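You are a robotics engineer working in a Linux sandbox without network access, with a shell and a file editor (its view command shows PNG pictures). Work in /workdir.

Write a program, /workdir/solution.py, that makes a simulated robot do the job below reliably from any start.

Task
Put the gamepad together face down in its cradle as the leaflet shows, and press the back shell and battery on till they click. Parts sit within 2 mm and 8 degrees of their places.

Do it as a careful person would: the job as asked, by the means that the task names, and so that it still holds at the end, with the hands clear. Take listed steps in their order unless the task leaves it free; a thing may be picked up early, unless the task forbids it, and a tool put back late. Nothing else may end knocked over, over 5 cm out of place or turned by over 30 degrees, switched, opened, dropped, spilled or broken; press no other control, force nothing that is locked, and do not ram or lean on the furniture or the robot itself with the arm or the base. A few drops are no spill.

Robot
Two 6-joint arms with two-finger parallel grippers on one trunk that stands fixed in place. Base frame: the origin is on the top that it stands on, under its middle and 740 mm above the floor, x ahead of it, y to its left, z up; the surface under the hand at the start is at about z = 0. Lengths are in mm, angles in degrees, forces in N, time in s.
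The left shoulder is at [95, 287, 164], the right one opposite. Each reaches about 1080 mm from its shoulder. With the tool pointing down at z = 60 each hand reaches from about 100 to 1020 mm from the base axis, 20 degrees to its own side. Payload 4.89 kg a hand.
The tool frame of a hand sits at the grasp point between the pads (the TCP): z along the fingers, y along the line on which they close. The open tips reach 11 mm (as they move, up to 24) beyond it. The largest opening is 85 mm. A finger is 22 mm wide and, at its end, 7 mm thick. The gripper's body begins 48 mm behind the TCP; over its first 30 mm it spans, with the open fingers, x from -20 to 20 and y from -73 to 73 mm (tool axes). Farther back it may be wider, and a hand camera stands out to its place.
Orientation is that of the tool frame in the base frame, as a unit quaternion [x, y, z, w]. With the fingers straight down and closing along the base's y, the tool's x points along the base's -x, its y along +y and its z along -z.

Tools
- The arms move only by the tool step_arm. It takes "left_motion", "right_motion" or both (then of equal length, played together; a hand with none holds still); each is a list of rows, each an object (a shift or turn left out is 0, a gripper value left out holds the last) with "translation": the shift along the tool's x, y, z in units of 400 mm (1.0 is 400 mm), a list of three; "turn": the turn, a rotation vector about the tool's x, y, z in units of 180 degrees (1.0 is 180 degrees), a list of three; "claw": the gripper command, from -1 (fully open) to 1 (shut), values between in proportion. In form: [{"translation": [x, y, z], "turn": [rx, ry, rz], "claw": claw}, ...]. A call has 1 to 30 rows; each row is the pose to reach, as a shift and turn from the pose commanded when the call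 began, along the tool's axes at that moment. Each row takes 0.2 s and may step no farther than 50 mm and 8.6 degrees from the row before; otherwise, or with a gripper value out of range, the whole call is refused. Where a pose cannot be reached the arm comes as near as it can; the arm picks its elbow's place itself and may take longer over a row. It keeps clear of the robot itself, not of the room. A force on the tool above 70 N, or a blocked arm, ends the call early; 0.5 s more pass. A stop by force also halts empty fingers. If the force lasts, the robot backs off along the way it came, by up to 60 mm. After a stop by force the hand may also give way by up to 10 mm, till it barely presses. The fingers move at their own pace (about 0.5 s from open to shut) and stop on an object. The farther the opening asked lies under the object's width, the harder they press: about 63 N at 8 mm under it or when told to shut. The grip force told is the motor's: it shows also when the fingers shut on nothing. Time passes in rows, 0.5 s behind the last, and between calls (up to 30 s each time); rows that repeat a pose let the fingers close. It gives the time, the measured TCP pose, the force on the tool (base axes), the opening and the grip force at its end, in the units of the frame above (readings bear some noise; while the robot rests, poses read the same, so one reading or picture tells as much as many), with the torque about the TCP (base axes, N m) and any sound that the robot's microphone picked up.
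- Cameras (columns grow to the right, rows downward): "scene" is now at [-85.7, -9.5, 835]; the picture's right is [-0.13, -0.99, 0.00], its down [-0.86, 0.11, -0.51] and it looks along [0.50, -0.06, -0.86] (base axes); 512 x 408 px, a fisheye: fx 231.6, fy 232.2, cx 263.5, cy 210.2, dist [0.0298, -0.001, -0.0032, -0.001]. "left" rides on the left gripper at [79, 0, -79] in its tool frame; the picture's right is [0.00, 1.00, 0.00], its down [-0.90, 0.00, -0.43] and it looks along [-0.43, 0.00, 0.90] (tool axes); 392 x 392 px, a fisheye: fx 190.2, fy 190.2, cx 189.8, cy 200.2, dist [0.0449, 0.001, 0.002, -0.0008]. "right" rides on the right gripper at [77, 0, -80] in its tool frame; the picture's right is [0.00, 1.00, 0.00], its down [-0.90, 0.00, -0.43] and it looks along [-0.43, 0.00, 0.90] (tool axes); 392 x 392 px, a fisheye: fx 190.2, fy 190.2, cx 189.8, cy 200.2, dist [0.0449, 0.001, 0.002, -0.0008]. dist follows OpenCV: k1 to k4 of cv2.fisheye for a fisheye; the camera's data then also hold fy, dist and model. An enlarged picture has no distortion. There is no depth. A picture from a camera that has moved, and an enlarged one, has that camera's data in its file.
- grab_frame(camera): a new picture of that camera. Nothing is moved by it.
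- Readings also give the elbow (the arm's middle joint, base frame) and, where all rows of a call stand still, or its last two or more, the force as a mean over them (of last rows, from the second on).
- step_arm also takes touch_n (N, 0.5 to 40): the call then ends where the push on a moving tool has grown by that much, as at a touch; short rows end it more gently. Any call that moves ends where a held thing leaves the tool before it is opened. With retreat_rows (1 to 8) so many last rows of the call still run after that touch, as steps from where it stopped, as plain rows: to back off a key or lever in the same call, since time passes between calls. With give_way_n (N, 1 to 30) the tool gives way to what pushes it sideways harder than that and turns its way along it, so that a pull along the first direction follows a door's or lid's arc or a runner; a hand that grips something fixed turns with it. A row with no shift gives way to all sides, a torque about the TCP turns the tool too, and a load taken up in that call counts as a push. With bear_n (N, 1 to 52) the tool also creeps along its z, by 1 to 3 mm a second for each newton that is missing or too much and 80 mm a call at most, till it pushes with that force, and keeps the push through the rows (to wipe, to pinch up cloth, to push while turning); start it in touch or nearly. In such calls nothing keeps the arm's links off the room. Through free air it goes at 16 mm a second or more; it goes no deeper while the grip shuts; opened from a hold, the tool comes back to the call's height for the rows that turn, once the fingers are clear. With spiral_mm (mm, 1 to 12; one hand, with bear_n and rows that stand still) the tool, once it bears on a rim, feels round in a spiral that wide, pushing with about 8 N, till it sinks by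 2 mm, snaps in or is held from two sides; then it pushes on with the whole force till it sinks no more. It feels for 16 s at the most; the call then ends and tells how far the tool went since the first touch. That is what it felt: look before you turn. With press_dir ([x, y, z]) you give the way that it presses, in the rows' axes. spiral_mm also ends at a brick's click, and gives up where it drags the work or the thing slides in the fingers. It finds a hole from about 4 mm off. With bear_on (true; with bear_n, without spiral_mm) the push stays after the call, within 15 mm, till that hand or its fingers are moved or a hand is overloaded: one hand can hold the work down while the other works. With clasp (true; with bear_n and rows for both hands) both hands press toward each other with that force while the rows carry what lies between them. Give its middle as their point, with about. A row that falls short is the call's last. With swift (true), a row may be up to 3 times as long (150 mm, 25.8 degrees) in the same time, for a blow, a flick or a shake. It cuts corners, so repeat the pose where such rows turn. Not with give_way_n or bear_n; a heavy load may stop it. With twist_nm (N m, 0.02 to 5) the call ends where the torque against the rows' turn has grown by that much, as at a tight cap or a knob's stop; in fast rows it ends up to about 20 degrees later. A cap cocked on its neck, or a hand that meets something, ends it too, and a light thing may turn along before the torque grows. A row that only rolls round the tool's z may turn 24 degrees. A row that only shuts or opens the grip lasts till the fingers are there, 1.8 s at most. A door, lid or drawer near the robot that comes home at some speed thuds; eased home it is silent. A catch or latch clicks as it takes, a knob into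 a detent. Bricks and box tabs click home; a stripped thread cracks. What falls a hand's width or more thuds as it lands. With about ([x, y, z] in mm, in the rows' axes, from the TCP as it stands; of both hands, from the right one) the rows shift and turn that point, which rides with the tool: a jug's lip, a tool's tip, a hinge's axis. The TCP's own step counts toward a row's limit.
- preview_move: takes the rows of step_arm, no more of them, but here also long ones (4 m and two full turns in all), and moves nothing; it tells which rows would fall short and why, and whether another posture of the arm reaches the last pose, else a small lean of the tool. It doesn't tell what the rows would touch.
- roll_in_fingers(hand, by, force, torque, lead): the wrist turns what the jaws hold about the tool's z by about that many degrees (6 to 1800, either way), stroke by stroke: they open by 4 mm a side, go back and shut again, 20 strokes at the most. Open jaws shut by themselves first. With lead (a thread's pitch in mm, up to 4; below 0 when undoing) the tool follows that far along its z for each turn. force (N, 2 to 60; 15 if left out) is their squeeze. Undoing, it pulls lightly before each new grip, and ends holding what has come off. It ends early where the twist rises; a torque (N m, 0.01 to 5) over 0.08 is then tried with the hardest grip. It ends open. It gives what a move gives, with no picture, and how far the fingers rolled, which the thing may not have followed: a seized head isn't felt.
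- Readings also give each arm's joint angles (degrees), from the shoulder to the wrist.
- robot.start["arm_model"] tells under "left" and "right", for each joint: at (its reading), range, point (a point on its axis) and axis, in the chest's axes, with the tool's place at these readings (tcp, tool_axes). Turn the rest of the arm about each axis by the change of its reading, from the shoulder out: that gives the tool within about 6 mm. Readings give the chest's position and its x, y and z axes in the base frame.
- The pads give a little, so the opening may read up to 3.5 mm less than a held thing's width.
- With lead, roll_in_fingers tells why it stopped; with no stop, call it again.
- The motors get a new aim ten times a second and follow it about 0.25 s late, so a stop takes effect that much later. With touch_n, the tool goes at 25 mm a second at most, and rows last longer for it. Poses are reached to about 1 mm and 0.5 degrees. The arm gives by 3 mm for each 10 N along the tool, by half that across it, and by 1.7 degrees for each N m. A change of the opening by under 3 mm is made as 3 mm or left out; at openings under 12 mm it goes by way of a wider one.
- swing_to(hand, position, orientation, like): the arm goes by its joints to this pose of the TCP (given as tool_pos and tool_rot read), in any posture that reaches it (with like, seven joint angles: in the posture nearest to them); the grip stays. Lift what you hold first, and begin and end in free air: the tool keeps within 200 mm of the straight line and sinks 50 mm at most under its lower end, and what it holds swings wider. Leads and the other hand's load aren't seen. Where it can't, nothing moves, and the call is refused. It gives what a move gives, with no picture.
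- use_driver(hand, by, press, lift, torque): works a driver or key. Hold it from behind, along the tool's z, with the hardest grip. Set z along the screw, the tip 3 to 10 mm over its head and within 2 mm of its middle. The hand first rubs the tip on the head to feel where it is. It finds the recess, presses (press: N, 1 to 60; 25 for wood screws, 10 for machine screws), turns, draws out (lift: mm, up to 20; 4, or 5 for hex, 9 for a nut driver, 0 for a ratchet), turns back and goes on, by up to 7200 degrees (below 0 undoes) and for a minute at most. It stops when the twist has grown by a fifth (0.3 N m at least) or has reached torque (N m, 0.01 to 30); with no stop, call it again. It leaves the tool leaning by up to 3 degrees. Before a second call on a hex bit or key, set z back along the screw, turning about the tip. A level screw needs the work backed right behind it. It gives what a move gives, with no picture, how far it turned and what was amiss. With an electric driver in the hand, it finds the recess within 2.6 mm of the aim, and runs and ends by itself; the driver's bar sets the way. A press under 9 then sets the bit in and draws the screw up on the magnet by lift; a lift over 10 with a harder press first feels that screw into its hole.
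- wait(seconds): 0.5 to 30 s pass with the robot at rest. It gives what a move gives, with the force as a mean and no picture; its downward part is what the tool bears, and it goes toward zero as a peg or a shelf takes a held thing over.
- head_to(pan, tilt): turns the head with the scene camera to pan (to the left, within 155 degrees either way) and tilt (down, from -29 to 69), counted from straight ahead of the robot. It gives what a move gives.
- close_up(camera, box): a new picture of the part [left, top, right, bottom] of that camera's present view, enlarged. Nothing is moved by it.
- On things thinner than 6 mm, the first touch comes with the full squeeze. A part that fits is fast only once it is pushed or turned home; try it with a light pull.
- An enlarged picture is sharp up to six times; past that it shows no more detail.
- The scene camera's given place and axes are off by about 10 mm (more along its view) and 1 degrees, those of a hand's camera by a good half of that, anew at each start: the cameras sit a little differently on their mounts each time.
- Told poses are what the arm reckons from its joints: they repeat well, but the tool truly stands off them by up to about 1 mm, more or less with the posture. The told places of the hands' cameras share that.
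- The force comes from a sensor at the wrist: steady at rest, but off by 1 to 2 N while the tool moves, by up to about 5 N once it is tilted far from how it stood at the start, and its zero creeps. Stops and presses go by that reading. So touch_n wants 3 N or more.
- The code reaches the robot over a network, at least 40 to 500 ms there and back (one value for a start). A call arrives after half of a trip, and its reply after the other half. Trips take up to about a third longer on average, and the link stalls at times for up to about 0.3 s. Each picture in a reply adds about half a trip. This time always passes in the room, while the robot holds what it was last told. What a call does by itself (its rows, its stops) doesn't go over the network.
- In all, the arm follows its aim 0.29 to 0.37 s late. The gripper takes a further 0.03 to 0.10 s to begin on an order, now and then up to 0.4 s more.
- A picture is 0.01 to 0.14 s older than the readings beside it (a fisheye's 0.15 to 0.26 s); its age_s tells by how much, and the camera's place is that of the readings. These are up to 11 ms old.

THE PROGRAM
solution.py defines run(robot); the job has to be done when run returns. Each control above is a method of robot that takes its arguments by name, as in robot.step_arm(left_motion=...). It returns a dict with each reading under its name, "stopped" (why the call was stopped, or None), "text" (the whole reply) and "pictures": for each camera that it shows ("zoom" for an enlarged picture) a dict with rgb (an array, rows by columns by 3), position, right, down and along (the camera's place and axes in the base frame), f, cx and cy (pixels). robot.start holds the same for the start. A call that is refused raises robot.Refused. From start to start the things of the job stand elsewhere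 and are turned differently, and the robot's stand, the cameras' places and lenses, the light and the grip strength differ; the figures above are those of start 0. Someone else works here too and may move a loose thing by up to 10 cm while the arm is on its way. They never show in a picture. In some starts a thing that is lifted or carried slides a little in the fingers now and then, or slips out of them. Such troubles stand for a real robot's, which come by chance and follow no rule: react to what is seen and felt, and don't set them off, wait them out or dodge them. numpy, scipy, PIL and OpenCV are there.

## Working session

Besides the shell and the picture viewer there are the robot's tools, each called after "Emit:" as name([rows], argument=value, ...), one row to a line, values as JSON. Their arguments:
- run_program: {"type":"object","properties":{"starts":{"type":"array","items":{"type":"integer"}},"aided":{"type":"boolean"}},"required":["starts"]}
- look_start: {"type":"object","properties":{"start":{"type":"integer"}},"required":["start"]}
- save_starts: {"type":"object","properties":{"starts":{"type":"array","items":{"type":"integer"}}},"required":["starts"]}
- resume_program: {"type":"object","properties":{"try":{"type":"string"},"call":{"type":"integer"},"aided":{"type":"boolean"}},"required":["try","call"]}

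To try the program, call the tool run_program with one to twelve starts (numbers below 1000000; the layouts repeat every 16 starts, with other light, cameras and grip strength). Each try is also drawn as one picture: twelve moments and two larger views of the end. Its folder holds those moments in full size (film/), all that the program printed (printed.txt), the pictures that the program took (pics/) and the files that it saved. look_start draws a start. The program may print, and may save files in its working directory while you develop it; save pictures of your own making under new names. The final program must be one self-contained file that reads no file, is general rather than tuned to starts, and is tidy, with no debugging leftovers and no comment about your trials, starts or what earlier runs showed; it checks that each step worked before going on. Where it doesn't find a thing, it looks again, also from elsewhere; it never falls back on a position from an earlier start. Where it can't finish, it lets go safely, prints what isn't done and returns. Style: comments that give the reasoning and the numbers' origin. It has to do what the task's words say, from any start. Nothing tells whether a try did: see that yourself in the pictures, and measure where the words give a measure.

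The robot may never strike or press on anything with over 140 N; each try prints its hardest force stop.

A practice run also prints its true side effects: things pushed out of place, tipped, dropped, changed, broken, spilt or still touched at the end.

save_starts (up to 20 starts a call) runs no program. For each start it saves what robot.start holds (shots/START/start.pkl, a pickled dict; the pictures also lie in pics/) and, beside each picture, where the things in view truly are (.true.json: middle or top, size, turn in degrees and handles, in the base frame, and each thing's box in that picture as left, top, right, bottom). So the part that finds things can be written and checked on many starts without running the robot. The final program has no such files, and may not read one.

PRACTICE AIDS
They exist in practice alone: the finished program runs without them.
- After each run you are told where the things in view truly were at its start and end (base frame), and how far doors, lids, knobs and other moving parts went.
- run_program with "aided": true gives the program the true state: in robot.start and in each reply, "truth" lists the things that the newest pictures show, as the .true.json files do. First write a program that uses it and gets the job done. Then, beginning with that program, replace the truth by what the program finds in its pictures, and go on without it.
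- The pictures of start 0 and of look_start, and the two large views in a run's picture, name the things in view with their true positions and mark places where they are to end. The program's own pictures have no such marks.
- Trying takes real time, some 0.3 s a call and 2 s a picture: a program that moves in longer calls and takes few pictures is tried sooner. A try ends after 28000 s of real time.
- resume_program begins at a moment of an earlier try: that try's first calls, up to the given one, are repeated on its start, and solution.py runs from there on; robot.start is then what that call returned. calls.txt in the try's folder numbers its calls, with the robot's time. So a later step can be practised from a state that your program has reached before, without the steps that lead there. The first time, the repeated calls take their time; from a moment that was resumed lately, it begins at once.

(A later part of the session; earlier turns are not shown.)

```bash
cd /workdir && cat src/d_arm.py
```

```text
# ---------------------------------------------------------------------------
# The arms
# ---------------------------------------------------------------------------

DOWN = np.diag([-1.0, 1.0, -1.0])    # fingers down, closing along y, camera on the robot's side
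ROW_MM, ROW_DEG = 40.0, 7.5          # under step_arm's limits of 50 mm and 8.6 degrees a row
HOVER_Z = 85.0                       # TCP height that keeps the finger tips over all that lies on the table
TRAVEL_Z = 110.0                     # TCP height that clears everything on the table but the leaflet
POLE_ROOM = 230.0                    # from this x on, the hand can turn without meeting the robot's pole
TOUCH_N = 3.0                        # the least touch that the wrist's sensor tells from its own wander
CAMERA_AT = np.array([77.0, 0.0, -80.0])     # a hand camera's nominal place in tool axes,
CAMERA_LEAN = 25.5                           # and its lean toward the fingers


class Failed(Exception):
    """A step that could not be done."""


def tool_rotation(yaw, pitch=0.0):
    """Fingers down, turned by yaw; with pitch > 0 the camera's side is raised."""
    return rot(Z, yaw) @ rot(Y, pitch) @ DOWN


def yaw_and_lean(R):
    """Splits a tool rotation into a turn about the vertical and the lean that remains."""
    lean = turn_onto(-Z, R[:, 2])
    yaw = heading((lean.T @ R @ DOWN)[:, 0])
    return yaw, rotvec(rot(Z, -yaw) @ R @ DOWN)


def straight(start, end, step=ROW_MM):
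    """Poses on the straight way to end, at most one row apart."""
    turn = rotvec(end[:3, :3] @ start[:3, :3].T)
    shift = end[:3, 3] - start[:3, 3]
    count = int(np.ceil(max(np.linalg.norm(shift) / step, np.linalg.norm(turn) / ROW_DEG, 1)))
    return [pose(start[:3, 3] + shift * k / count, rot(turn * k / count) @ start[:3, :3])
            for k in range(1, count + 1)]


def through(*poses):
    """The rows from the first pose through the others."""
    return [T for a, b in zip(poses, poses[1:]) if not np.allclose(a, b, atol=1e-3) for T in straight(a, b)]


def clear_of_pole(T, margin):
    """Whether the hand's corners keep off the robot's pole, which is 30 mm in radius over its foot."""
    corners = apply(T, [[0, 0, 0], [0, 60, -60], [0, -60, -60], [100, 0, -95], [-60, 0, -100], [0, 0, -160]])
    return np.linalg.norm(corners[:, :2], axis=1).min() > 45 + margin


class Chain:
    """An arm's kinematics, from the joint axes that the robot tells."""

    def __init__(self, model, chest):
        turning = [k for k, axis in enumerate(model['axis']) if np.any(axis)]
        self.turning = turning
        self.zero = np.array(model['at'], float)[turning]
        self.limits = np.array(model['range'], float)[turning]
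        self.points = apply(chest, model['point'])[turning]
        self.axes = unit(np.array(model['axis'])[turning] @ chest[:3, :3].T)
        axes = Rotation.from_matrix(np.array(model['tool_axes']).T).as_matrix()
        self.tool = chest @ pose(model['tcp'], axes)
        self.base = self.points[0] * [1, 1, 0]

    def forward(self, joints):
        """The tool's pose, and each joint's point and axis."""
        T, points, axes = np.eye(4), np.empty((6, 3)), np.empty((6, 3))
        for k in range(6):
            points[k], axes[k] = apply(T, self.points[k]), T[:3, :3] @ self.axes[k]
            R = cv2.Rodrigues(self.axes[k] * np.radians(joints[k] - self.zero[k]))[0]
            T = T @ pose(self.points[k] - R @ self.points[k], R)
        return T @ self.tool, points, axes

    def solve(self, target, joints):
        """The joints, near the given ones, that reach the target, with their points; else None."""
        for _ in range(12):
            T, points, axes = self.forward(joints)
            turn = cv2.Rodrigues(target[:3, :3] @ T[:3, :3].T)[0].ravel()
            error = np.r_[target[:3, 3] - T[:3, 3], 200 * turn]
            if np.abs(error).max() < 1.0:
                inside = (joints > self.limits[:, 0] + 2) & (joints < self.limits[:, 1] - 2)
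                return (joints, points) if inside.all() else None
            jacobian = np.vstack([np.cross(axes, T[:3, 3] - points).T, 200 * axes.T])
            step = np.degrees(np.linalg.solve(jacobian.T @ jacobian + np.eye(6), jacobian.T @ error))
            joints = joints + step * min(1.0, 25 / np.abs(step).max())
        return None


class Rig:
    """The robot with its latest readings, and what is known of the room."""

    def __init__(self, robot):
        self.robot = robot
        self.reading = robot.start
        self.wall_y = -540.0      # until the cradle is found: a wall may stand this near the right arm's foot
        self.left, self.right = Arm(self, 'left'), Arm(self, 'right')

    def call(self, tool, **arguments):
        reply = getattr(self.robot, tool)(**arguments)
        if 'left_tool_pos' in reply:
            self.reading = reply
        return reply


class Arm:
    def __init__(self, rig, side):
        self.rig, self.side = rig, side
        start = rig.robot.start
        chest = pose(start['chest position'], np.array(start['chest axes'], float).T)
        self.chain = Chain(start['arm_model'][side], chest)
        self.lens = start['pictures'][side]
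        self.mount = pose(CAMERA_AT, rot(Y, -CAMERA_LEAN) @ rot(Z, 90))
        self.told_offsets = []
        self.correction = np.eye(4)
        self.white = np.full(3, 200.0)
        self.aim = self.pose    # the commanded pose, from which a call's rows are counted

    @property
    def force(self):
        return np.array(self.read('force'), float)

    def read(self, name):
        return self.rig.reading[self.side + '_' + name]

    @property
    def pose(self):
        return pose(self.read('tool_pos'), Rotation.from_quat(self.read('tool_rot')).as_matrix())

    @property
    def joints(self):
        return np.array(self.read('joint angles'), float)[self.chain.turning]

    @property
    def opening(self):
        return float(self.read('grip_width'))

    # Planning

    def trace(self, poses, joints=None):
        """The joints at the end of these poses; None if one is out of reach or too near the room."""
        joints = self.joints if joints is None else joints
        for T in poses:
            solved = self.chain.solve(T, joints)
            if solved is None or not self.clear_of_room(T, solved[1]):
                return None
            joints = solved[0]
        return joints

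    def can_stand(self, T):
        """Whether some posture like the present one reaches T, clear of the room."""
        yaw, lean = yaw_and_lean(T[:3, :3])
        here = self.pose
        swing = wrap(heading(T[:3, 3] - self.chain.base) - heading(here[:3, 3] - self.chain.base))
        guess = self.joints + np.r_[swing, 0, 0, 0, 0, swing - yaw + yaw_and_lean(here[:3, :3])[0]]
        guess[5] = wrap(guess[5])
        return self.trace([T], guess) is not None

    def clear_of_room(self, T, points):
        # The joints' housings are 60 mm in radius; 25 mm more are kept free.
        links = np.vstack([points[2:], points[2] + points[1] - points[0]])
        hand = apply(T, [[0, 0, 0], [0, 60, -60], [0, -60, -60], CAMERA_AT, [0, 0, -160]])
        if points[2:, 2].min() < 100 or links[:, 1].min() < self.rig.wall_y + 85 or hand[:, 1].min() < self.rig.wall_y + 50:
            return False
        # The leaflet leans back from x = 480 on the table to x = 650 at its top, 265 mm up.
        for spots, radius in ((hand, 25), (points[3:], 70)):
            if ((spots[:, 2] < 265 + radius) & (spots[:, 0] > 480 + 0.64 * spots[:, 2] - radius)).any():
                return False
        return True

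    def sweep(self, start, end, whole_turns):
        """Poses on an arc round the arm's foot, so that the hand never cuts close to it."""
        a, b = start[:3, 3] - self.chain.base, end[:3, 3] - self.chain.base
        (yaw_a, lean_a), (yaw_b, lean_b) = yaw_and_lean(start[:3, :3]), yaw_and_lean(end[:3, :3])
        first = np.r_[np.hypot(*a[:2]), heading(a), a[2], yaw_a, lean_a]
        change = np.r_[np.hypot(*b[:2]), heading(b), b[2], yaw_b, lean_b] - first
        change[3] = wrap(change[3]) + 360 * whole_turns
        way = np.linalg.norm([change[0], np.radians(change[1]) * (first[0] + max(change[0], 0)), change[2]])
        count = int(np.ceil(max(way / ROW_MM, np.linalg.norm(change[3:]) / ROW_DEG, 1)))
        steps = first + np.arange(1, count + 1)[:, None] / count * change
        return [pose(self.chain.base + rot(Z, s[1]) @ [s[0], 0, s[2]], rot(Z, s[3]) @ rot(s[4:]) @ DOWN)
                for s in steps]

    def routes(self, start, end, height):
        """Ways from start to end: up, over and down, with the hand turning either way round.

        Beside the robot's pole the hand has no room to turn, so there it may first go straight out ahead.
        """
        detours = (False, True) if min(start[0, 3], end[0, 3]) < POLE_ROOM else (False,)
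        for lift in (0, 70, 160):
            over_start, over_end = (shifted(T, Z * max(0, height + lift - T[2, 3])) for T in (start, end))
            for detour in detours:
                out, back = (shifted(T, X * detour * max(0, POLE_ROOM - T[0, 3])) for T in (over_start, over_end))
                for whole_turns in (0, 1, -1):
                    yield (through(start, over_start, out) + self.sweep(out, back, whole_turns)
                           + through(back, over_end, end))

    def plan(self, end, then=(), opening=None, height=TRAVEL_Z):
        """A way to end that the arm can go, and from which it can go on through the poses of then."""
        onward = through(end, *then)
        previews = 0
        for route in self.routes(self.pose, end, height):
            if all(clear_of_pole(T, 0) for T in route) and self.trace(route + onward) is not None:
                if self.self_clear(route + onward, opening):
                    return route
                previews += 1
                if previews == 3:
                    break
        return None

    def self_clear(self, poses, opening=None):
        """Asks the robot whether it would meet itself or its stand on the way."""
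        stride = int(np.ceil(len(poses) / 30))
        reply = self.rig.call('preview_move', **{self.side + '_motion': self.rows(poses[::-stride][::-1], opening)})
        return 'fall short' not in reply['text']

    # Moving

    def rows(self, poses, opening=None):
        back, turn, rows = inv(self.aim), np.zeros(3), []
        for T in poses:
            # Past half a turn, the rotation vector has to go on growing rather than flip.
            short = rotvec((back @ T)[:3, :3])
            turn = min(short, short - 360 * unit(short), key=lambda v: np.linalg.norm(v - turn))
            rows.append({'translation': ((back @ T)[:3, 3] / 400).tolist(), 'turn': (turn / 180).tolist()})
        if opening is not None:
            for row in rows:
                row['claw'] = float(np.clip(1 - opening / 42.5, -1, 1))
        return rows

    def play(self, poses, opening=None, **options):
        """Goes through the poses; gives the reason if the robot stopped early."""
        while poses:
            # A call holds 30 rows, and a row's turn is counted from the call's start.
            count = 20 if len(poses) > 24 else len(poses)
            stopped = self.rig.call('step_arm', **{self.side + '_motion': self.rows(poses[:count], opening)}, **options)['stopped']
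            reached, aim = self.pose, poses[count - 1]
            if stopped and "row's line" in stopped:
                aim = min(np.linspace(self.aim, aim, 200), key=lambda T: distance(T, reached))
            # After a press, a stop by force or a row that fell short, the command is where the tool stands.
            kept = 'bear_n' not in options and distance(aim, reached) < 2.5 and turn_between(aim, reached) < 1.5
            self.aim = aim if kept else reached
            if stopped:
                return stopped
            poses = poses[count:]
        return None

    def anchor(self):
        """Makes the commanded pose the measured one, so that the next short moves end as near their aims as can be."""
        self.aim = self.pose
        self.rig.call('swing_to', hand=self.side, position=self.read('tool_pos'), orientation=self.read('tool_rot'),
                      like=self.read('joint angles'))

    def follow(self, poses, opening=None):
        """Goes through the poses in free air, and comes to rest so that a picture is of that place."""
        stopped = self.play(poses + poses[-1:] * 2, opening)
        if stopped:
            raise Failed(stopped)
        if np.linalg.norm(self.pose[:3, 3] - poses[-1][:3, 3]) > 8:
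            raise Failed('the %s arm fell short of its aim' % self.side)

    def move(self, end, opening=None, step=ROW_MM):
        self.follow(straight(self.aim, end, step), opening)

    def travel(self, end, opening=None, height=TRAVEL_Z):
        route = self.plan(end, opening=opening, height=height)
        if route is None:
            raise Failed('no way for the %s arm' % self.side)
        self.follow(route, opening)

    def touch_down(self, point, yaws, doubt):
        """Sets the shut finger tips on something whose top is within doubt of the point, in the first yaw that serves."""
        for yaw in yaws:
            over, under = (pose(point + Z * (tip_depth(0) + rise), tool_rotation(yaw)) for rise in (doubt + 2, -doubt))
            route = self.can_stand(over) and self.plan(over, [under], 0, HOVER_Z)
            if route:
                self.follow(route, 0)
                if not self.play(straight(over, under, 0.8) + [under], touch_n=TOUCH_N):
                    raise Failed('the fingers found nothing to touch')
                return
        raise Failed('no way for the %s arm' % self.side)

    def feel_height(self, point, yaws, doubt):
        self.touch_down(point, yaws, doubt)
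        height = self.pose[2, 3] - tip_depth(0)
        self.move(shifted(self.aim, 40 * Z), 40)
        return height

    # The hand's camera

    def told_camera(self, data):
        axes = Rotation.from_matrix(np.stack([data['right'], data['down'], data['along']], 1)).as_matrix()
        return pose(data['position'], axes)

    def picture(self, data):
        """The picture with its camera's true pose.

        The told camera pose is finer than the told tool pose, but stands off it by a fixed shift.
        """
        told = self.told_camera(data)
        self.told_offsets.append(told[:3, 3] - apply(self.pose, CAMERA_AT))
        told = shifted(told, -np.mean(self.told_offsets, 0))
        picture = Picture(data, told @ self.correction)
        picture.told, picture.white = told, self.white
        picture.tool, picture.opening = told @ inv(self.mount), self.opening
        return picture

    def grab(self):
        return self.picture(self.rig.call('grab_frame', camera=self.side)['pictures'][self.side])

    def zoom(self, points, margin=5.0):
        """An enlarged picture that holds these points, with a margin (mm) round them."""
        wide = Picture(self.lens, self.pose @ self.mount @ self.correction)
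        points = np.atleast_2d(points)
        pixels = wide.project(points)
        size = np.array(wide.rgb.shape[1::-1])
        # Past six times an enlarged picture shows no more detail.
        half = np.ptp(pixels, axis=0).max() / 2 + margin * wide.f[0] / np.linalg.norm(points.mean(0) - wide.eye)
        half = np.clip(half, size.min() / 12, size.min() / 2 - 1)
        centre = np.clip((pixels.min(0) + pixels.max(0)) / 2, half, size - half)
        box = [int(round(v)) for v in (*(centre - half), *(centre + half))]
        return self.picture(self.rig.call('close_up', camera=self.side, box=box)['pictures']['zoom'])

    def viewpoints(self, target, eye, yaws=None):
        """Tool poses with the camera at eye and the target well in view, those with the least turning first."""
        present = yaw_and_lean(self.pose[:3, :3])[0]
        found = []
        for yaw in (present + np.arange(-150, 181, 30) if yaws is None else yaws):
            for pitch in (0, 15, -15, 30, 45):
                R = tool_rotation(yaw, pitch)
                view = Picture(self.lens, pose(eye - R @ CAMERA_AT, R) @ self.mount)
                view.tool, view.opening = view.camera @ inv(self.mount), self.opening
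                off_axis = angle_between(target - eye, view.camera[:3, 2])
                ring = target + np.c_[circle(0, 0, 22)[::4], np.zeros(9)]
                if off_axis < 38 and view.tool[2, 3] > HOVER_Z and not view.behind_hand(ring).any():
                    found.append((abs(wrap(yaw - present)) + abs(pitch) + off_axis ** 2 / 30, view.tool))
        return [T for _, T in sorted(found, key=lambda pair: pair[0])]

    def look_from(self, target, eye, yaws=None):
        """Takes the camera to eye, facing the target. Tells whether the arm could get there."""
        tried = 0
        for T in self.viewpoints(target, eye, yaws):
            if self.can_stand(T):
                route = self.plan(T, height=HOVER_Z)
                if route:
                    self.follow(route)
                    return True
                tried += 1
                if tried == 4:
                    break
        return False

    def park(self):
        """Swings the arm round its foot to behind the robot, where its elbow and shoulder are out of the way."""
        outward = 1 if self.side == 'left' else -1
        place = self.chain.base + rot(Z, 140 * outward) @ [400, 0, 400]
        self.travel(pose(place, tool_rotation(140 * outward)), height=400)
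```

```bash
cd /workdir && cat src/e_bench.py src/f_grasp.py
```

```text
# ---------------------------------------------------------------------------
# The bench: the cradle, the cameras' true places, and where the parts lie
# ---------------------------------------------------------------------------

def spot_cradle(picture):
    """A rough pose of the cradle: the blue frame of its size that the picture shows in front of the leaflet."""
    low, cell = np.array([100.0, -450.0]), 2.0
    image, shown = from_above(picture, low, (480, 450), BOARD_TOP + 15, cell)
    r, g, b = np.moveaxis(image.astype(float) + 10, -1, 0)
    blue = cv2.morphologyEx((shown & (b > 1.3 * r) & (b > 1.1 * g)).astype(np.uint8), cv2.MORPH_CLOSE, np.ones((3, 3)))
    for contour in cv2.findContours(blue, cv2.RETR_EXTERNAL, cv2.CHAIN_APPROX_NONE)[0]:
        corners = cv2.boxPoints(cv2.minAreaRect(contour))[:, ::-1] * cell + low
        short, long = sorted([corners[1] - corners[0], corners[2] - corners[1]], key=np.linalg.norm)
        if 80 < np.linalg.norm(short) < 125 and 150 < np.linalg.norm(long) < 205:
            return flat(*corners.mean(0), BOARD_TOP, wrap(heading(long) + 90, 180))
    return None


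def find_cradle(rig):
    arm = rig.right
    for y in (0, -130, 130):
        arm.travel(pose((380, y, 260), tool_rotation(0, 10)), 85, height=260)
        T = spot_cradle(arm.grab())
        if T is not None:
            picture = arm.zoom(apply(T, CRADLE.corners), 30)
            guesses = [T @ flat(0, 0, 0, turn + side) for turn in (-6, -3, 0, 3, 6) for side in (0, 180)]
            return search_pose([picture], CRADLE, guesses, grid_of(20, 2, (-16, -8, 0, 8, 16)), 3.0)[0].T
    raise Failed('the cradle is not to be seen')


def calibrate(arm, T):
    """Learns the hand camera's true place from views of the cradle, whose pose it gives."""
    middle = apply(T, CRADLE.middle)
    pictures, correction = [], np.eye(4)
    for yaw, azimuth, tilt in ((0, 180, 25), (0, 0, 15), (-60, 60, 25), (60, 270, 30), (120, 250, 20), (180, 0, 30), (180, 120, 15)):
        if not arm.look_from(middle, middle + 215 * bearing(azimuth, tilt), [yaw]):
            continue
        picture = arm.zoom(apply(T, CRADLE.corners), 10)
        # Seen from each place by itself, the cradle gives the camera's place there.
        picture.camera = picture.told @ correction
        seen = search_pose([picture], CRADLE, [T], grid_of(14, 1.5, (-12, -6, 0, 6, 12)), 2.0)[0]
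        seen = fit_pose([picture], CRADLE, seen.T)
        if seen.support > 0.22:
            pictures.append((picture, inv(seen.T) @ picture.camera))
            correction, T = reconcile(pictures, T)
    if len(pictures) < 4:
        raise Failed('the %s camera could not be calibrated' % arm.side)
    # Pictures hardly tell how far the camera sits behind the finger tips; a touch on the cradle's floor does.
    floor = apply(T, [10, 0, CRADLE_FLOOR])
    yaw = yaw_and_lean(arm.pose[:3, :3])[0]
    correction, T = reconcile(pictures, T, arm.feel_height(floor, yaw + np.array([0, -40, 40, -80, 80]), 7) - CRADLE_FLOOR)
    arm.correction, T = fit_camera([picture for picture, _ in pictures], CRADLE, T, correction)
    return T


def reconcile(pictures, T, felt=None):
    """The camera's correction and the cradle's pose that best agree with where each view put the camera."""
    def misses(x):
        correction, place = pose(x[:3], rot(x[3:6])), flat(*x[6:])
        offs = [apply(picture.told @ correction @ inv(seen), CRADLE.corners[:8]) - apply(place, CRADLE.corners[:8])
                for picture, seen in pictures]
        # The mounts are told to be some 6 mm and 0.6 degrees off.
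        return np.r_[np.ravel(offs), x[:3] / 6, x[3:6] / 0.6, (x[8] - BOARD_TOP) / 3 if felt is None else (x[8] - felt) / 0.01]

    x = least_squares(misses, np.r_[np.zeros(6), T[:3, 3], heading(T[:3, 0])]).x
    return pose(x[:3], rot(x[3:6])), flat(*x[6:])


def table_white(pictures):
    """The colour that the camera gives to the pale table and shells: the brighter of the greyish pixels."""
    pixels = np.vstack([picture.rgb.reshape(-1, 3) for picture in pictures]).astype(float)
    pixels = pixels[(pixels.max(1) < 250) & (pixels.min(1) > 0.6 * pixels.max(1))]
    return np.median(pixels[pixels.sum(1) >= np.percentile(pixels.sum(1), 60)], 0)


class Terrain:
    """The heights of the things round a place."""

    CELL, HALF = 0.5, 180.0

    def __init__(self, centre, things):
        self.low = np.asarray(centre[:2]) - self.HALF
        self.height = np.zeros((int(2 * self.HALF / self.CELL),) * 2, np.float32)
        slices = []
        for solid, T in things:
            for outline, z0, z1, holes in solid.prisms:
                for z in [z1] if tilt_of(T) < 3 else np.linspace(z0, z1, int(z1 - z0) + 2):
                    slices.append([apply(T, np.c_[contour, np.full(len(contour), z)]) for contour in [outline, *holes]])
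        for contours in sorted(slices, key=lambda contours: contours[0][:, 2].max()):
            cells = [np.round((c[:, 1::-1] - self.low[::-1]) / self.CELL * 8).astype(np.int32) for c in contours]
            cv2.fillPoly(self.height, cells, float(contours[0][:, 2].max()), shift=3)

    def cells(self, points):
        cells = np.clip((points[..., :2] - self.low) / self.CELL + 0.5, 0, len(self.height) - 1).astype(np.int32)
        return cells[..., 0], cells[..., 1]

    def at(self, points):
        return self.height[self.cells(points)]

    def raised(self, points):
        """A copy in which the ground reaches up to these points."""
        other = copy.copy(self)
        other.height = self.height.copy()
        np.maximum.at(other.height, self.cells(points), points[:, 2])
        return other

    def widened(self, margin, higher=0.0):
        other = copy.copy(self)
        size = 2 * int(round(margin / self.CELL)) + 1
        other.height = cv2.dilate(self.height, cv2.getStructuringElement(cv2.MORPH_ELLIPSE, (size, size))) + higher
        return other

    def gaps(self, poses, points):
        """For each pose, how far these points of the posed thing stay over the ground."""
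        world = points @ np.swapaxes(poses[:, :3, :3], 1, 2) + poses[:, None, :3, 3]
        return (world[..., 2] - self.at(world)).min(1)


class Sighting:
    """A part's pose, and points in the things that stand round it."""

    def __init__(self, T, clutter):
        self.T, self.clutter = T, clutter


class Bench:
    """What stands where, and the search for the parts."""

    # The middles of the survey's views from the kit board's middle, and the sides from which they
    # are first taken: the board's edges then hide nothing that lies against them.
    SURVEY = ((25, -220, 90), (25, 10, 180), (25, 240, 90), (-225, 240, 270), (-225, 10, 90), (-225, -220, 90))
    POLE = Solid([(circle(0, 0, 46), 0, 60), (circle(0, 0, 32), 60, 500)], 20.0, 5.0)
    FOOT = Solid([(circle(0, 0, 90), 0, 25), (circle(0, 0, 68), 25, 240)], 20.0, 5.0)
    TUB = Solid([(rectangle(-122, 62, 351, 540), 0, 50)], 20.0, 5.0)    # the rag tub beside the kit board

    def __init__(self, rig):
        self.arm = rig.right
        rough = find_cradle(rig)
        rig.wall_y = rough[1, 3] - 630    # the side wall stands 330 mm from the kit board's end
        self.cradle = calibrate(self.arm, rough)
        self.board = self.cradle @ flat(65, 0, -BOARD_TOP)
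        self.posts = [(self.POLE, np.eye(4)), (self.TUB, self.board)]
        self.posts += [(self.FOOT, pose(arm.chain.base)) for arm in (rig.left, rig.right)]
        self.shell = self.cradle @ flat(0, 0, 13)    # the face shell's pose, on the cradle's ledge
        self.fitted = []                             # solids in the gamepad so far, in the face shell's frame
        self.surveys, self.views, self.vacated, self.leads = 0, [], [], {}

    def gamepad(self):
        return [(solid, self.shell @ T) for solid, T in self.fitted]

    def things(self):
        return [(BOARD, self.board), (CRADLE, self.cradle)] + self.posts + self.gamepad()

    def near(self, point, reach=60.0):
        """The known things that may hide something at this point."""
        return [(solid, T) for solid, T in self.things()
                if np.linalg.norm(apply(T, solid.middle) - point) < solid.radius + reach]

    def in_sight(self, eye, target):
        ring = target + np.c_[circle(0, 0, 10)[::6], np.zeros(6)]
        return not any(solid.hides(apply(inv(T), ring), apply(inv(T), eye)).any() for solid, T in self.posts)

    def survey(self):
        """Looks over the whole work place, each time from other sides."""
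        shots = []
        for x, y, side in self.SURVEY:
            centre = apply(self.board, [x, y, 5])
            sides = [side + 120 * self.surveys + turn for turn in (0, 180, 90, 270)]
            if any(self.arm.look_from(centre, centre + 340 * bearing(side, 22)) for side in sides):
                shots.append((self.arm.zoom(centre + np.c_[rectangle(-130, 130, -130, 130), np.zeros(4)]), centre))
        if not self.surveys:
            self.arm.white[:] = table_white([picture for picture, _ in shots[:3]])
        self.views = [Overhead(picture, centre, 150, self.board) for picture, centre in shots]
        self.surveys += 1
        self.vacated, self.leads = [], {}

    def likely_spots(self, kind):
        """Where the survey shows something like this part, the most like it first."""
        # At first the cradle is passed over; later a part may have fallen into it.
        known = self.posts + self.vacated + ([(CRADLE, self.cradle)] + self.gamepad() if self.surveys < 2 else self.gamepad()[1:])
        blur, fits = (2.0 if kind.small else 3.5), []
        for view in self.views:
            for spot in view.spots(kind, known):
                x, y, _ = apply(inv(self.board), [*spot, 0])
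                if x < 170 and abs(y) < 365:
                    level = BOARD_TOP * (abs(x) < 130 and abs(y) < 300) + (0 if kind.small else 5)
                    guesses = [lying_at(kind.solid, R, spot, level) for roll in kind.rolls for R in kind.attitudes(roll)]
                    shifts = grid_of(14 if kind.small else 35, blur)
                    rough = search_pose([view.source], kind.solid, guesses, shifts, blur, colours=kind.colours)[0]
                    fit = fit_pose([view.source], kind.solid, rough.T, LYING, (3.0, 2.0, 1.0, 0.6))
                    fits.append(judged([view.source], kind, fit))
        fits.sort(key=lambda fit: -fit.score)
        return spread([apply(fit.T, kind.solid.middle) for fit in fits], 14)

    def find(self, kind, last_seen=None):
        """Finds a loose part of this kind: where it was last seen, else by the survey, else by new ones."""
        sighting = self.examine(kind, last_seen) if last_seen is not None else None
        for tries in (3, 5, 8, 8):
            if sighting:
                break
            if tries > 3 or not self.views or last_seen is not None:
                self.survey()
            if kind not in self.leads:
                self.leads[kind] = self.likely_spots(kind)
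            leads = self.leads[kind]
            while leads and tries and not sighting:
                spot = leads.pop(0)
                if all(np.linalg.norm((apply(T, solid.middle) - spot)[:2]) > 10 for solid, T in self.vacated):
                    sighting, tries = self.examine(kind, spot), tries - 1
        if not sighting:
            raise Failed('the %s is not to be found' % kind.name)
        self.vacated.append((kind.solid, sighting.T))
        return sighting

    def look_round(self, spot, distance, margin):
        """Pictures of the spot from three sides."""
        inward = heading(apply(self.board, [-20, -50, 0]) - spot)
        pictures = []
        for side in (-80, 0, 80, 180, 130, -130, 40, -40):
            eyes = [spot + distance * bearing(inward + side, tilt) for tilt in (32, 15)]
            if any(self.in_sight(eye, spot) and self.arm.look_from(spot, eye) for eye in eyes):
                pictures.append(self.arm.zoom(spot, margin))
                if len(pictures) == 3:
                    break
        return pictures

    def examine(self, kind, spot):
        """Looks closely whether a loose part of this kind lies at the spot."""
        radius = kind.solid.radius
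        pictures = self.look_round(spot, 195 if kind.small else 260, radius + 28)
        if len(pictures) < 2:
            return None
        heights = Terrain(spot, self.things()).at(spot + grid_of(radius + 12, 2)).round()
        levels, counts = np.unique(heights[heights < 48], return_counts=True)
        levels = list(levels[counts > 0.04 * len(heights)][:4]) or [0.0]
        uneven = len(levels) > 1
        # The large parts are laid out on bars and posts, 6 to 10 mm high.
        levels += [] if kind.small else [max(levels) + 8]
        others = self.near(spot)
        fits = [recognise(pictures, kind, spot, 14, levels, others, leaning) for leaning in (False, True)[:1 + uneven]]
        fit = max(fits, key=lambda fit: fit.score)
        note('examine', kind.name, spot.round(), '->', shown(fit.T), 'support %.2f inside %.2f score %.2f' % (fit.support, fit.inside, fit.score))
        if not self.convincing(pictures, kind, fit, others):
            return None
        T = kind.upright(fit.T)
        return Sighting(T, self.clutter(pictures, kind, T))

    def convincing(self, pictures, kind, fit, others):
        """Whether the fit shows a loose part of this kind, and not one that is much like it."""
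        middle = apply(fit.T, kind.solid.middle)
        if fit.support < 0.18 or fit.inside < 0.3 or fit.score < 0.45:
            return False
        if any(solid is kind.solid and np.linalg.norm(apply(T, solid.middle) - middle) < 5 for solid, T in self.gamepad()):
            return False
        if kind.solid is BUTTON and any(colour_match(pictures, other, fit.T)[0] > fit.inside for other in BUTTONS.values()):
            return False
        rivals = {MOTOR: [BUTTONS['white']], BUTTONS['white']: [MOTOR], STRIP: [MOTOR]}.get(kind, [])
        level = apply(fit.T, kind.solid.corners)[:, 2].min()
        return all(recognise(pictures, rival, middle, 8, [level], others).support < fit.support for rival in rivals)

    def clutter(self, pictures, kind, T):
        """Points round a part at which every picture shows something other than the ground or the part."""
        middle = apply(T, kind.solid.middle)
        reach = int(kind.solid.radius + 35)
        ground = BOARD_TOP * (np.abs(apply(inv(self.board), middle)[:2]) < [130, 300]).all()
        points = middle * [1, 1, 0] + grid_of(reach, 1, ground + np.array([4, 9, 14, 19]))
        filled, empty = np.zeros(len(points), int), np.zeros(len(points), bool)
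        for picture in pictures:
            view = Overhead(picture, middle, reach + 15, self.board)
            cells = view.cells(points)
            telling, foreign = view.without(view.shown, [(kind.solid, T)])[cells], view.foreign[cells]
            filled += telling & foreign
            empty |= telling & ~foreign
        return points[(filled >= 2) & ~empty] + 2 * Z

    def free_spots(self, origin):
        """Places on the kit board with room to set a part down, those near the origin first."""
        spots = apply(self.board, [[x, y, BOARD_TOP] for x in range(-90, 91, 15) for y in range(-90, 256, 15)])
        room = np.full(len(spots), np.inf)
        for view in self.views:
            taken = view.without(view.odd, self.vacated)
            away = cv2.distanceTransform((~taken).astype(np.uint8), cv2.DIST_L2, 3)[view.cells(spots)]
            room = np.where(view.inside(view.project(spots)), np.minimum(room, away), room)
        merit = np.minimum(np.nan_to_num(room, posinf=0), 50) - 0.03 * np.linalg.norm(spots - origin, axis=1)
        return spread(spots[np.argsort(-merit)], 35)[:4]


# ---------------------------------------------------------------------------
# Choosing a grip that suits both where a part lies and where it is to go
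# ---------------------------------------------------------------------------

PICK_GAPE = 7.0      # how much wider than the part the fingers come down on it,
RELEASE_GAPE = 3.5   # and how much wider they open in the shell, where there is little room
STANDOFF = 40.0      # from this far back along the fingers the hand looks once more and goes in
MAX_LEAN = 58.0      # beyond this lean the hand's back would meet the table


def box_skin(low, high, spacing):
    axes = [np.linspace(a, b, int(np.ceil((b - a) / spacing)) + 1) for a, b in zip(low, high)]
    points = np.stack(np.meshgrid(*axes), -1).reshape(-1, 3)
    return points[((points == low) | (points == high)).any(1)]


@functools.lru_cache(maxsize=None)
def hand_skin(narrow, wide):
    """Points on the hand while its opening goes from narrow to wide: dense on the finger tips."""
    points = [box_skin(low, high, 14) for low, high in BODY_BOXES]
    for opening in (narrow, wide):
        for low, high in finger_boxes(opening):
            points.append(box_skin(low, high, 7))
            if high[2] > 0:
                points.append(box_skin(np.r_[low[:2], high[2] - 4], high, 2))
    return np.vstack(points)


class Grasp:
    """A way to hold a part: the tool's pose in the part's frame."""

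    def __init__(self, T, width, cost):
        self.T, self.width, self.cost = T, width, cost


def grasps_of(kind, angles):
    """Grips at each of the part's pinches, with the hand turned by these angles about the line of closing."""
    sides = (0, 180) if kind.spins % 2 else (0,)
    for pinch, angle, side in itertools.product(kind.pinches, angles, sides):
        R = rot(Y, angle) @ rot(Z, side) @ DOWN
        patch, tip = pinch.patch @ R, tip_depth(pinch.width - 1)
        wider = apply(inv(pinch.frame), kind.solid.points)
        wider = wider[np.abs(wider[:, 1]) > pinch.width / 2 + 0.6] @ R
        for depth, offset in itertools.product(kind.depths, pinch.offsets):
            origin = np.array([patch[:, 0].mean() + offset, 0, patch[:, 2].min() + depth - tip])
            spots = patch - origin
            held = spots[(np.abs(spots[:, 0]) < 10) & (spots[:, 2] <= tip)]
            in_the_way = (np.abs(wider[:, 0] - origin[0]) < 12) & (wider[:, 2] - origin[2] < tip + 0.8)
            if len(held) < 9 or np.ptp(held, axis=0).max() < 1.5 or in_the_way.any():
                continue
            # A deep hold in the pads' middle is the surest.
            cost = pinch.cost + 9 / min(depth, 7) + 0.015 * offset ** 2 + 0.2 * (1 - len(held) / len(patch))
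            yield Grasp(pinch.frame @ pose(R @ origin, R), pinch.width, cost)


def leans(poses):
    return np.degrees(np.arccos(np.clip(-poses[:, 2, 2], -1, 1)))


def lifts(ground, tools, width):
    """How far over these poses the tool has to stay for the opening fingers to touch nothing."""
    return np.maximum(0.5 - ground.gaps(tools, hand_skin(width, width + RELEASE_GAPE)), 0)


class Goal:
    """Poses that a part may be put in, the ground there, and how far over them the part may be let go."""

    def __init__(self, poses, terrain, drop, costs=0.0):
        self.poses, self.drop, self.costs = np.array(poses), drop, np.broadcast_to(costs, len(poses))
        self.tight, self.roomy = terrain.widened(0.5), terrain.widened(1.5)

    def options(self, grasp):
        """The tool's poses that put the part there in this grip, with their costs, the cheapest first."""
        tools = self.poses @ grasp.T
        k = np.nonzero(leans(tools) < MAX_LEAN)[0]
        needed = lifts(self.tight, tools[k], grasp.width)
        k, needed = k[needed <= self.drop], needed[needed <= self.drop]
        ample = np.minimum(lifts(self.roomy, tools[k], grasp.width), 8)
        costs = self.costs[k] + 0.07 * leans(tools[k]) + 0.25 * (needed + ample)
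        return [(costs[n], tools[k[n]]) for n in np.argsort(costs)]


class Transfer:
    """A grip with the tool's poses for taking the part and for putting it down."""

    def __init__(self, cost, grasp, take, puts):
        self.cost, self.grasp, self.take, self.puts = cost, grasp, take, puts


def transfers(kind, sighting, terrain, goal, present):
    """The ways to bring the part to the goal in one grip, the best first."""
    places = np.array([sighting.T @ S for S in kind.symmetries])
    hard, soft = terrain.widened(1.5), terrain.raised(sighting.clutter).widened(3.0)
    level = tilt_of(sighting.T) < 5 and all(min(tilt_of(T), 180 - tilt_of(T)) < 5 for T in goal.poses)
    found = []
    for grasp in grasps_of(kind, (0, -8, 8, -16, 16, -26, 26) if level else range(-180, 180, 10)):
        tools = places @ grasp.T
        # The line of closing has to be near level for both fingers to clear the ground.
        tools = tools[(leans(tools) < MAX_LEAN) & (np.abs(tools[:, 2, 1]) < 0.6)]
        skin = hand_skin(grasp.width, grasp.width + PICK_GAPE)
        if not len(tools) or leans(goal.poses @ grasp.T).min() >= MAX_LEAN:
            continue
        tools = tools[hard.gaps(tools, skin) > 0.8]
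        puts = goal.options(grasp) if len(tools) else []
        for tool, gap in zip(tools, soft.gaps(tools, skin) if puts else ()):
            turn = np.linalg.norm(rotvec(tool[:3, :3] @ present[:3, :3].T))
            cost = grasp.cost + puts[0][0] + 0.04 * leans(tool[None])[0] + np.clip(2 - gap, 0, 5) + turn / 600
            found.append(Transfer(cost, grasp, tool, [T for _, T in puts]))
    return sorted(found, key=lambda transfer: transfer.cost)
```

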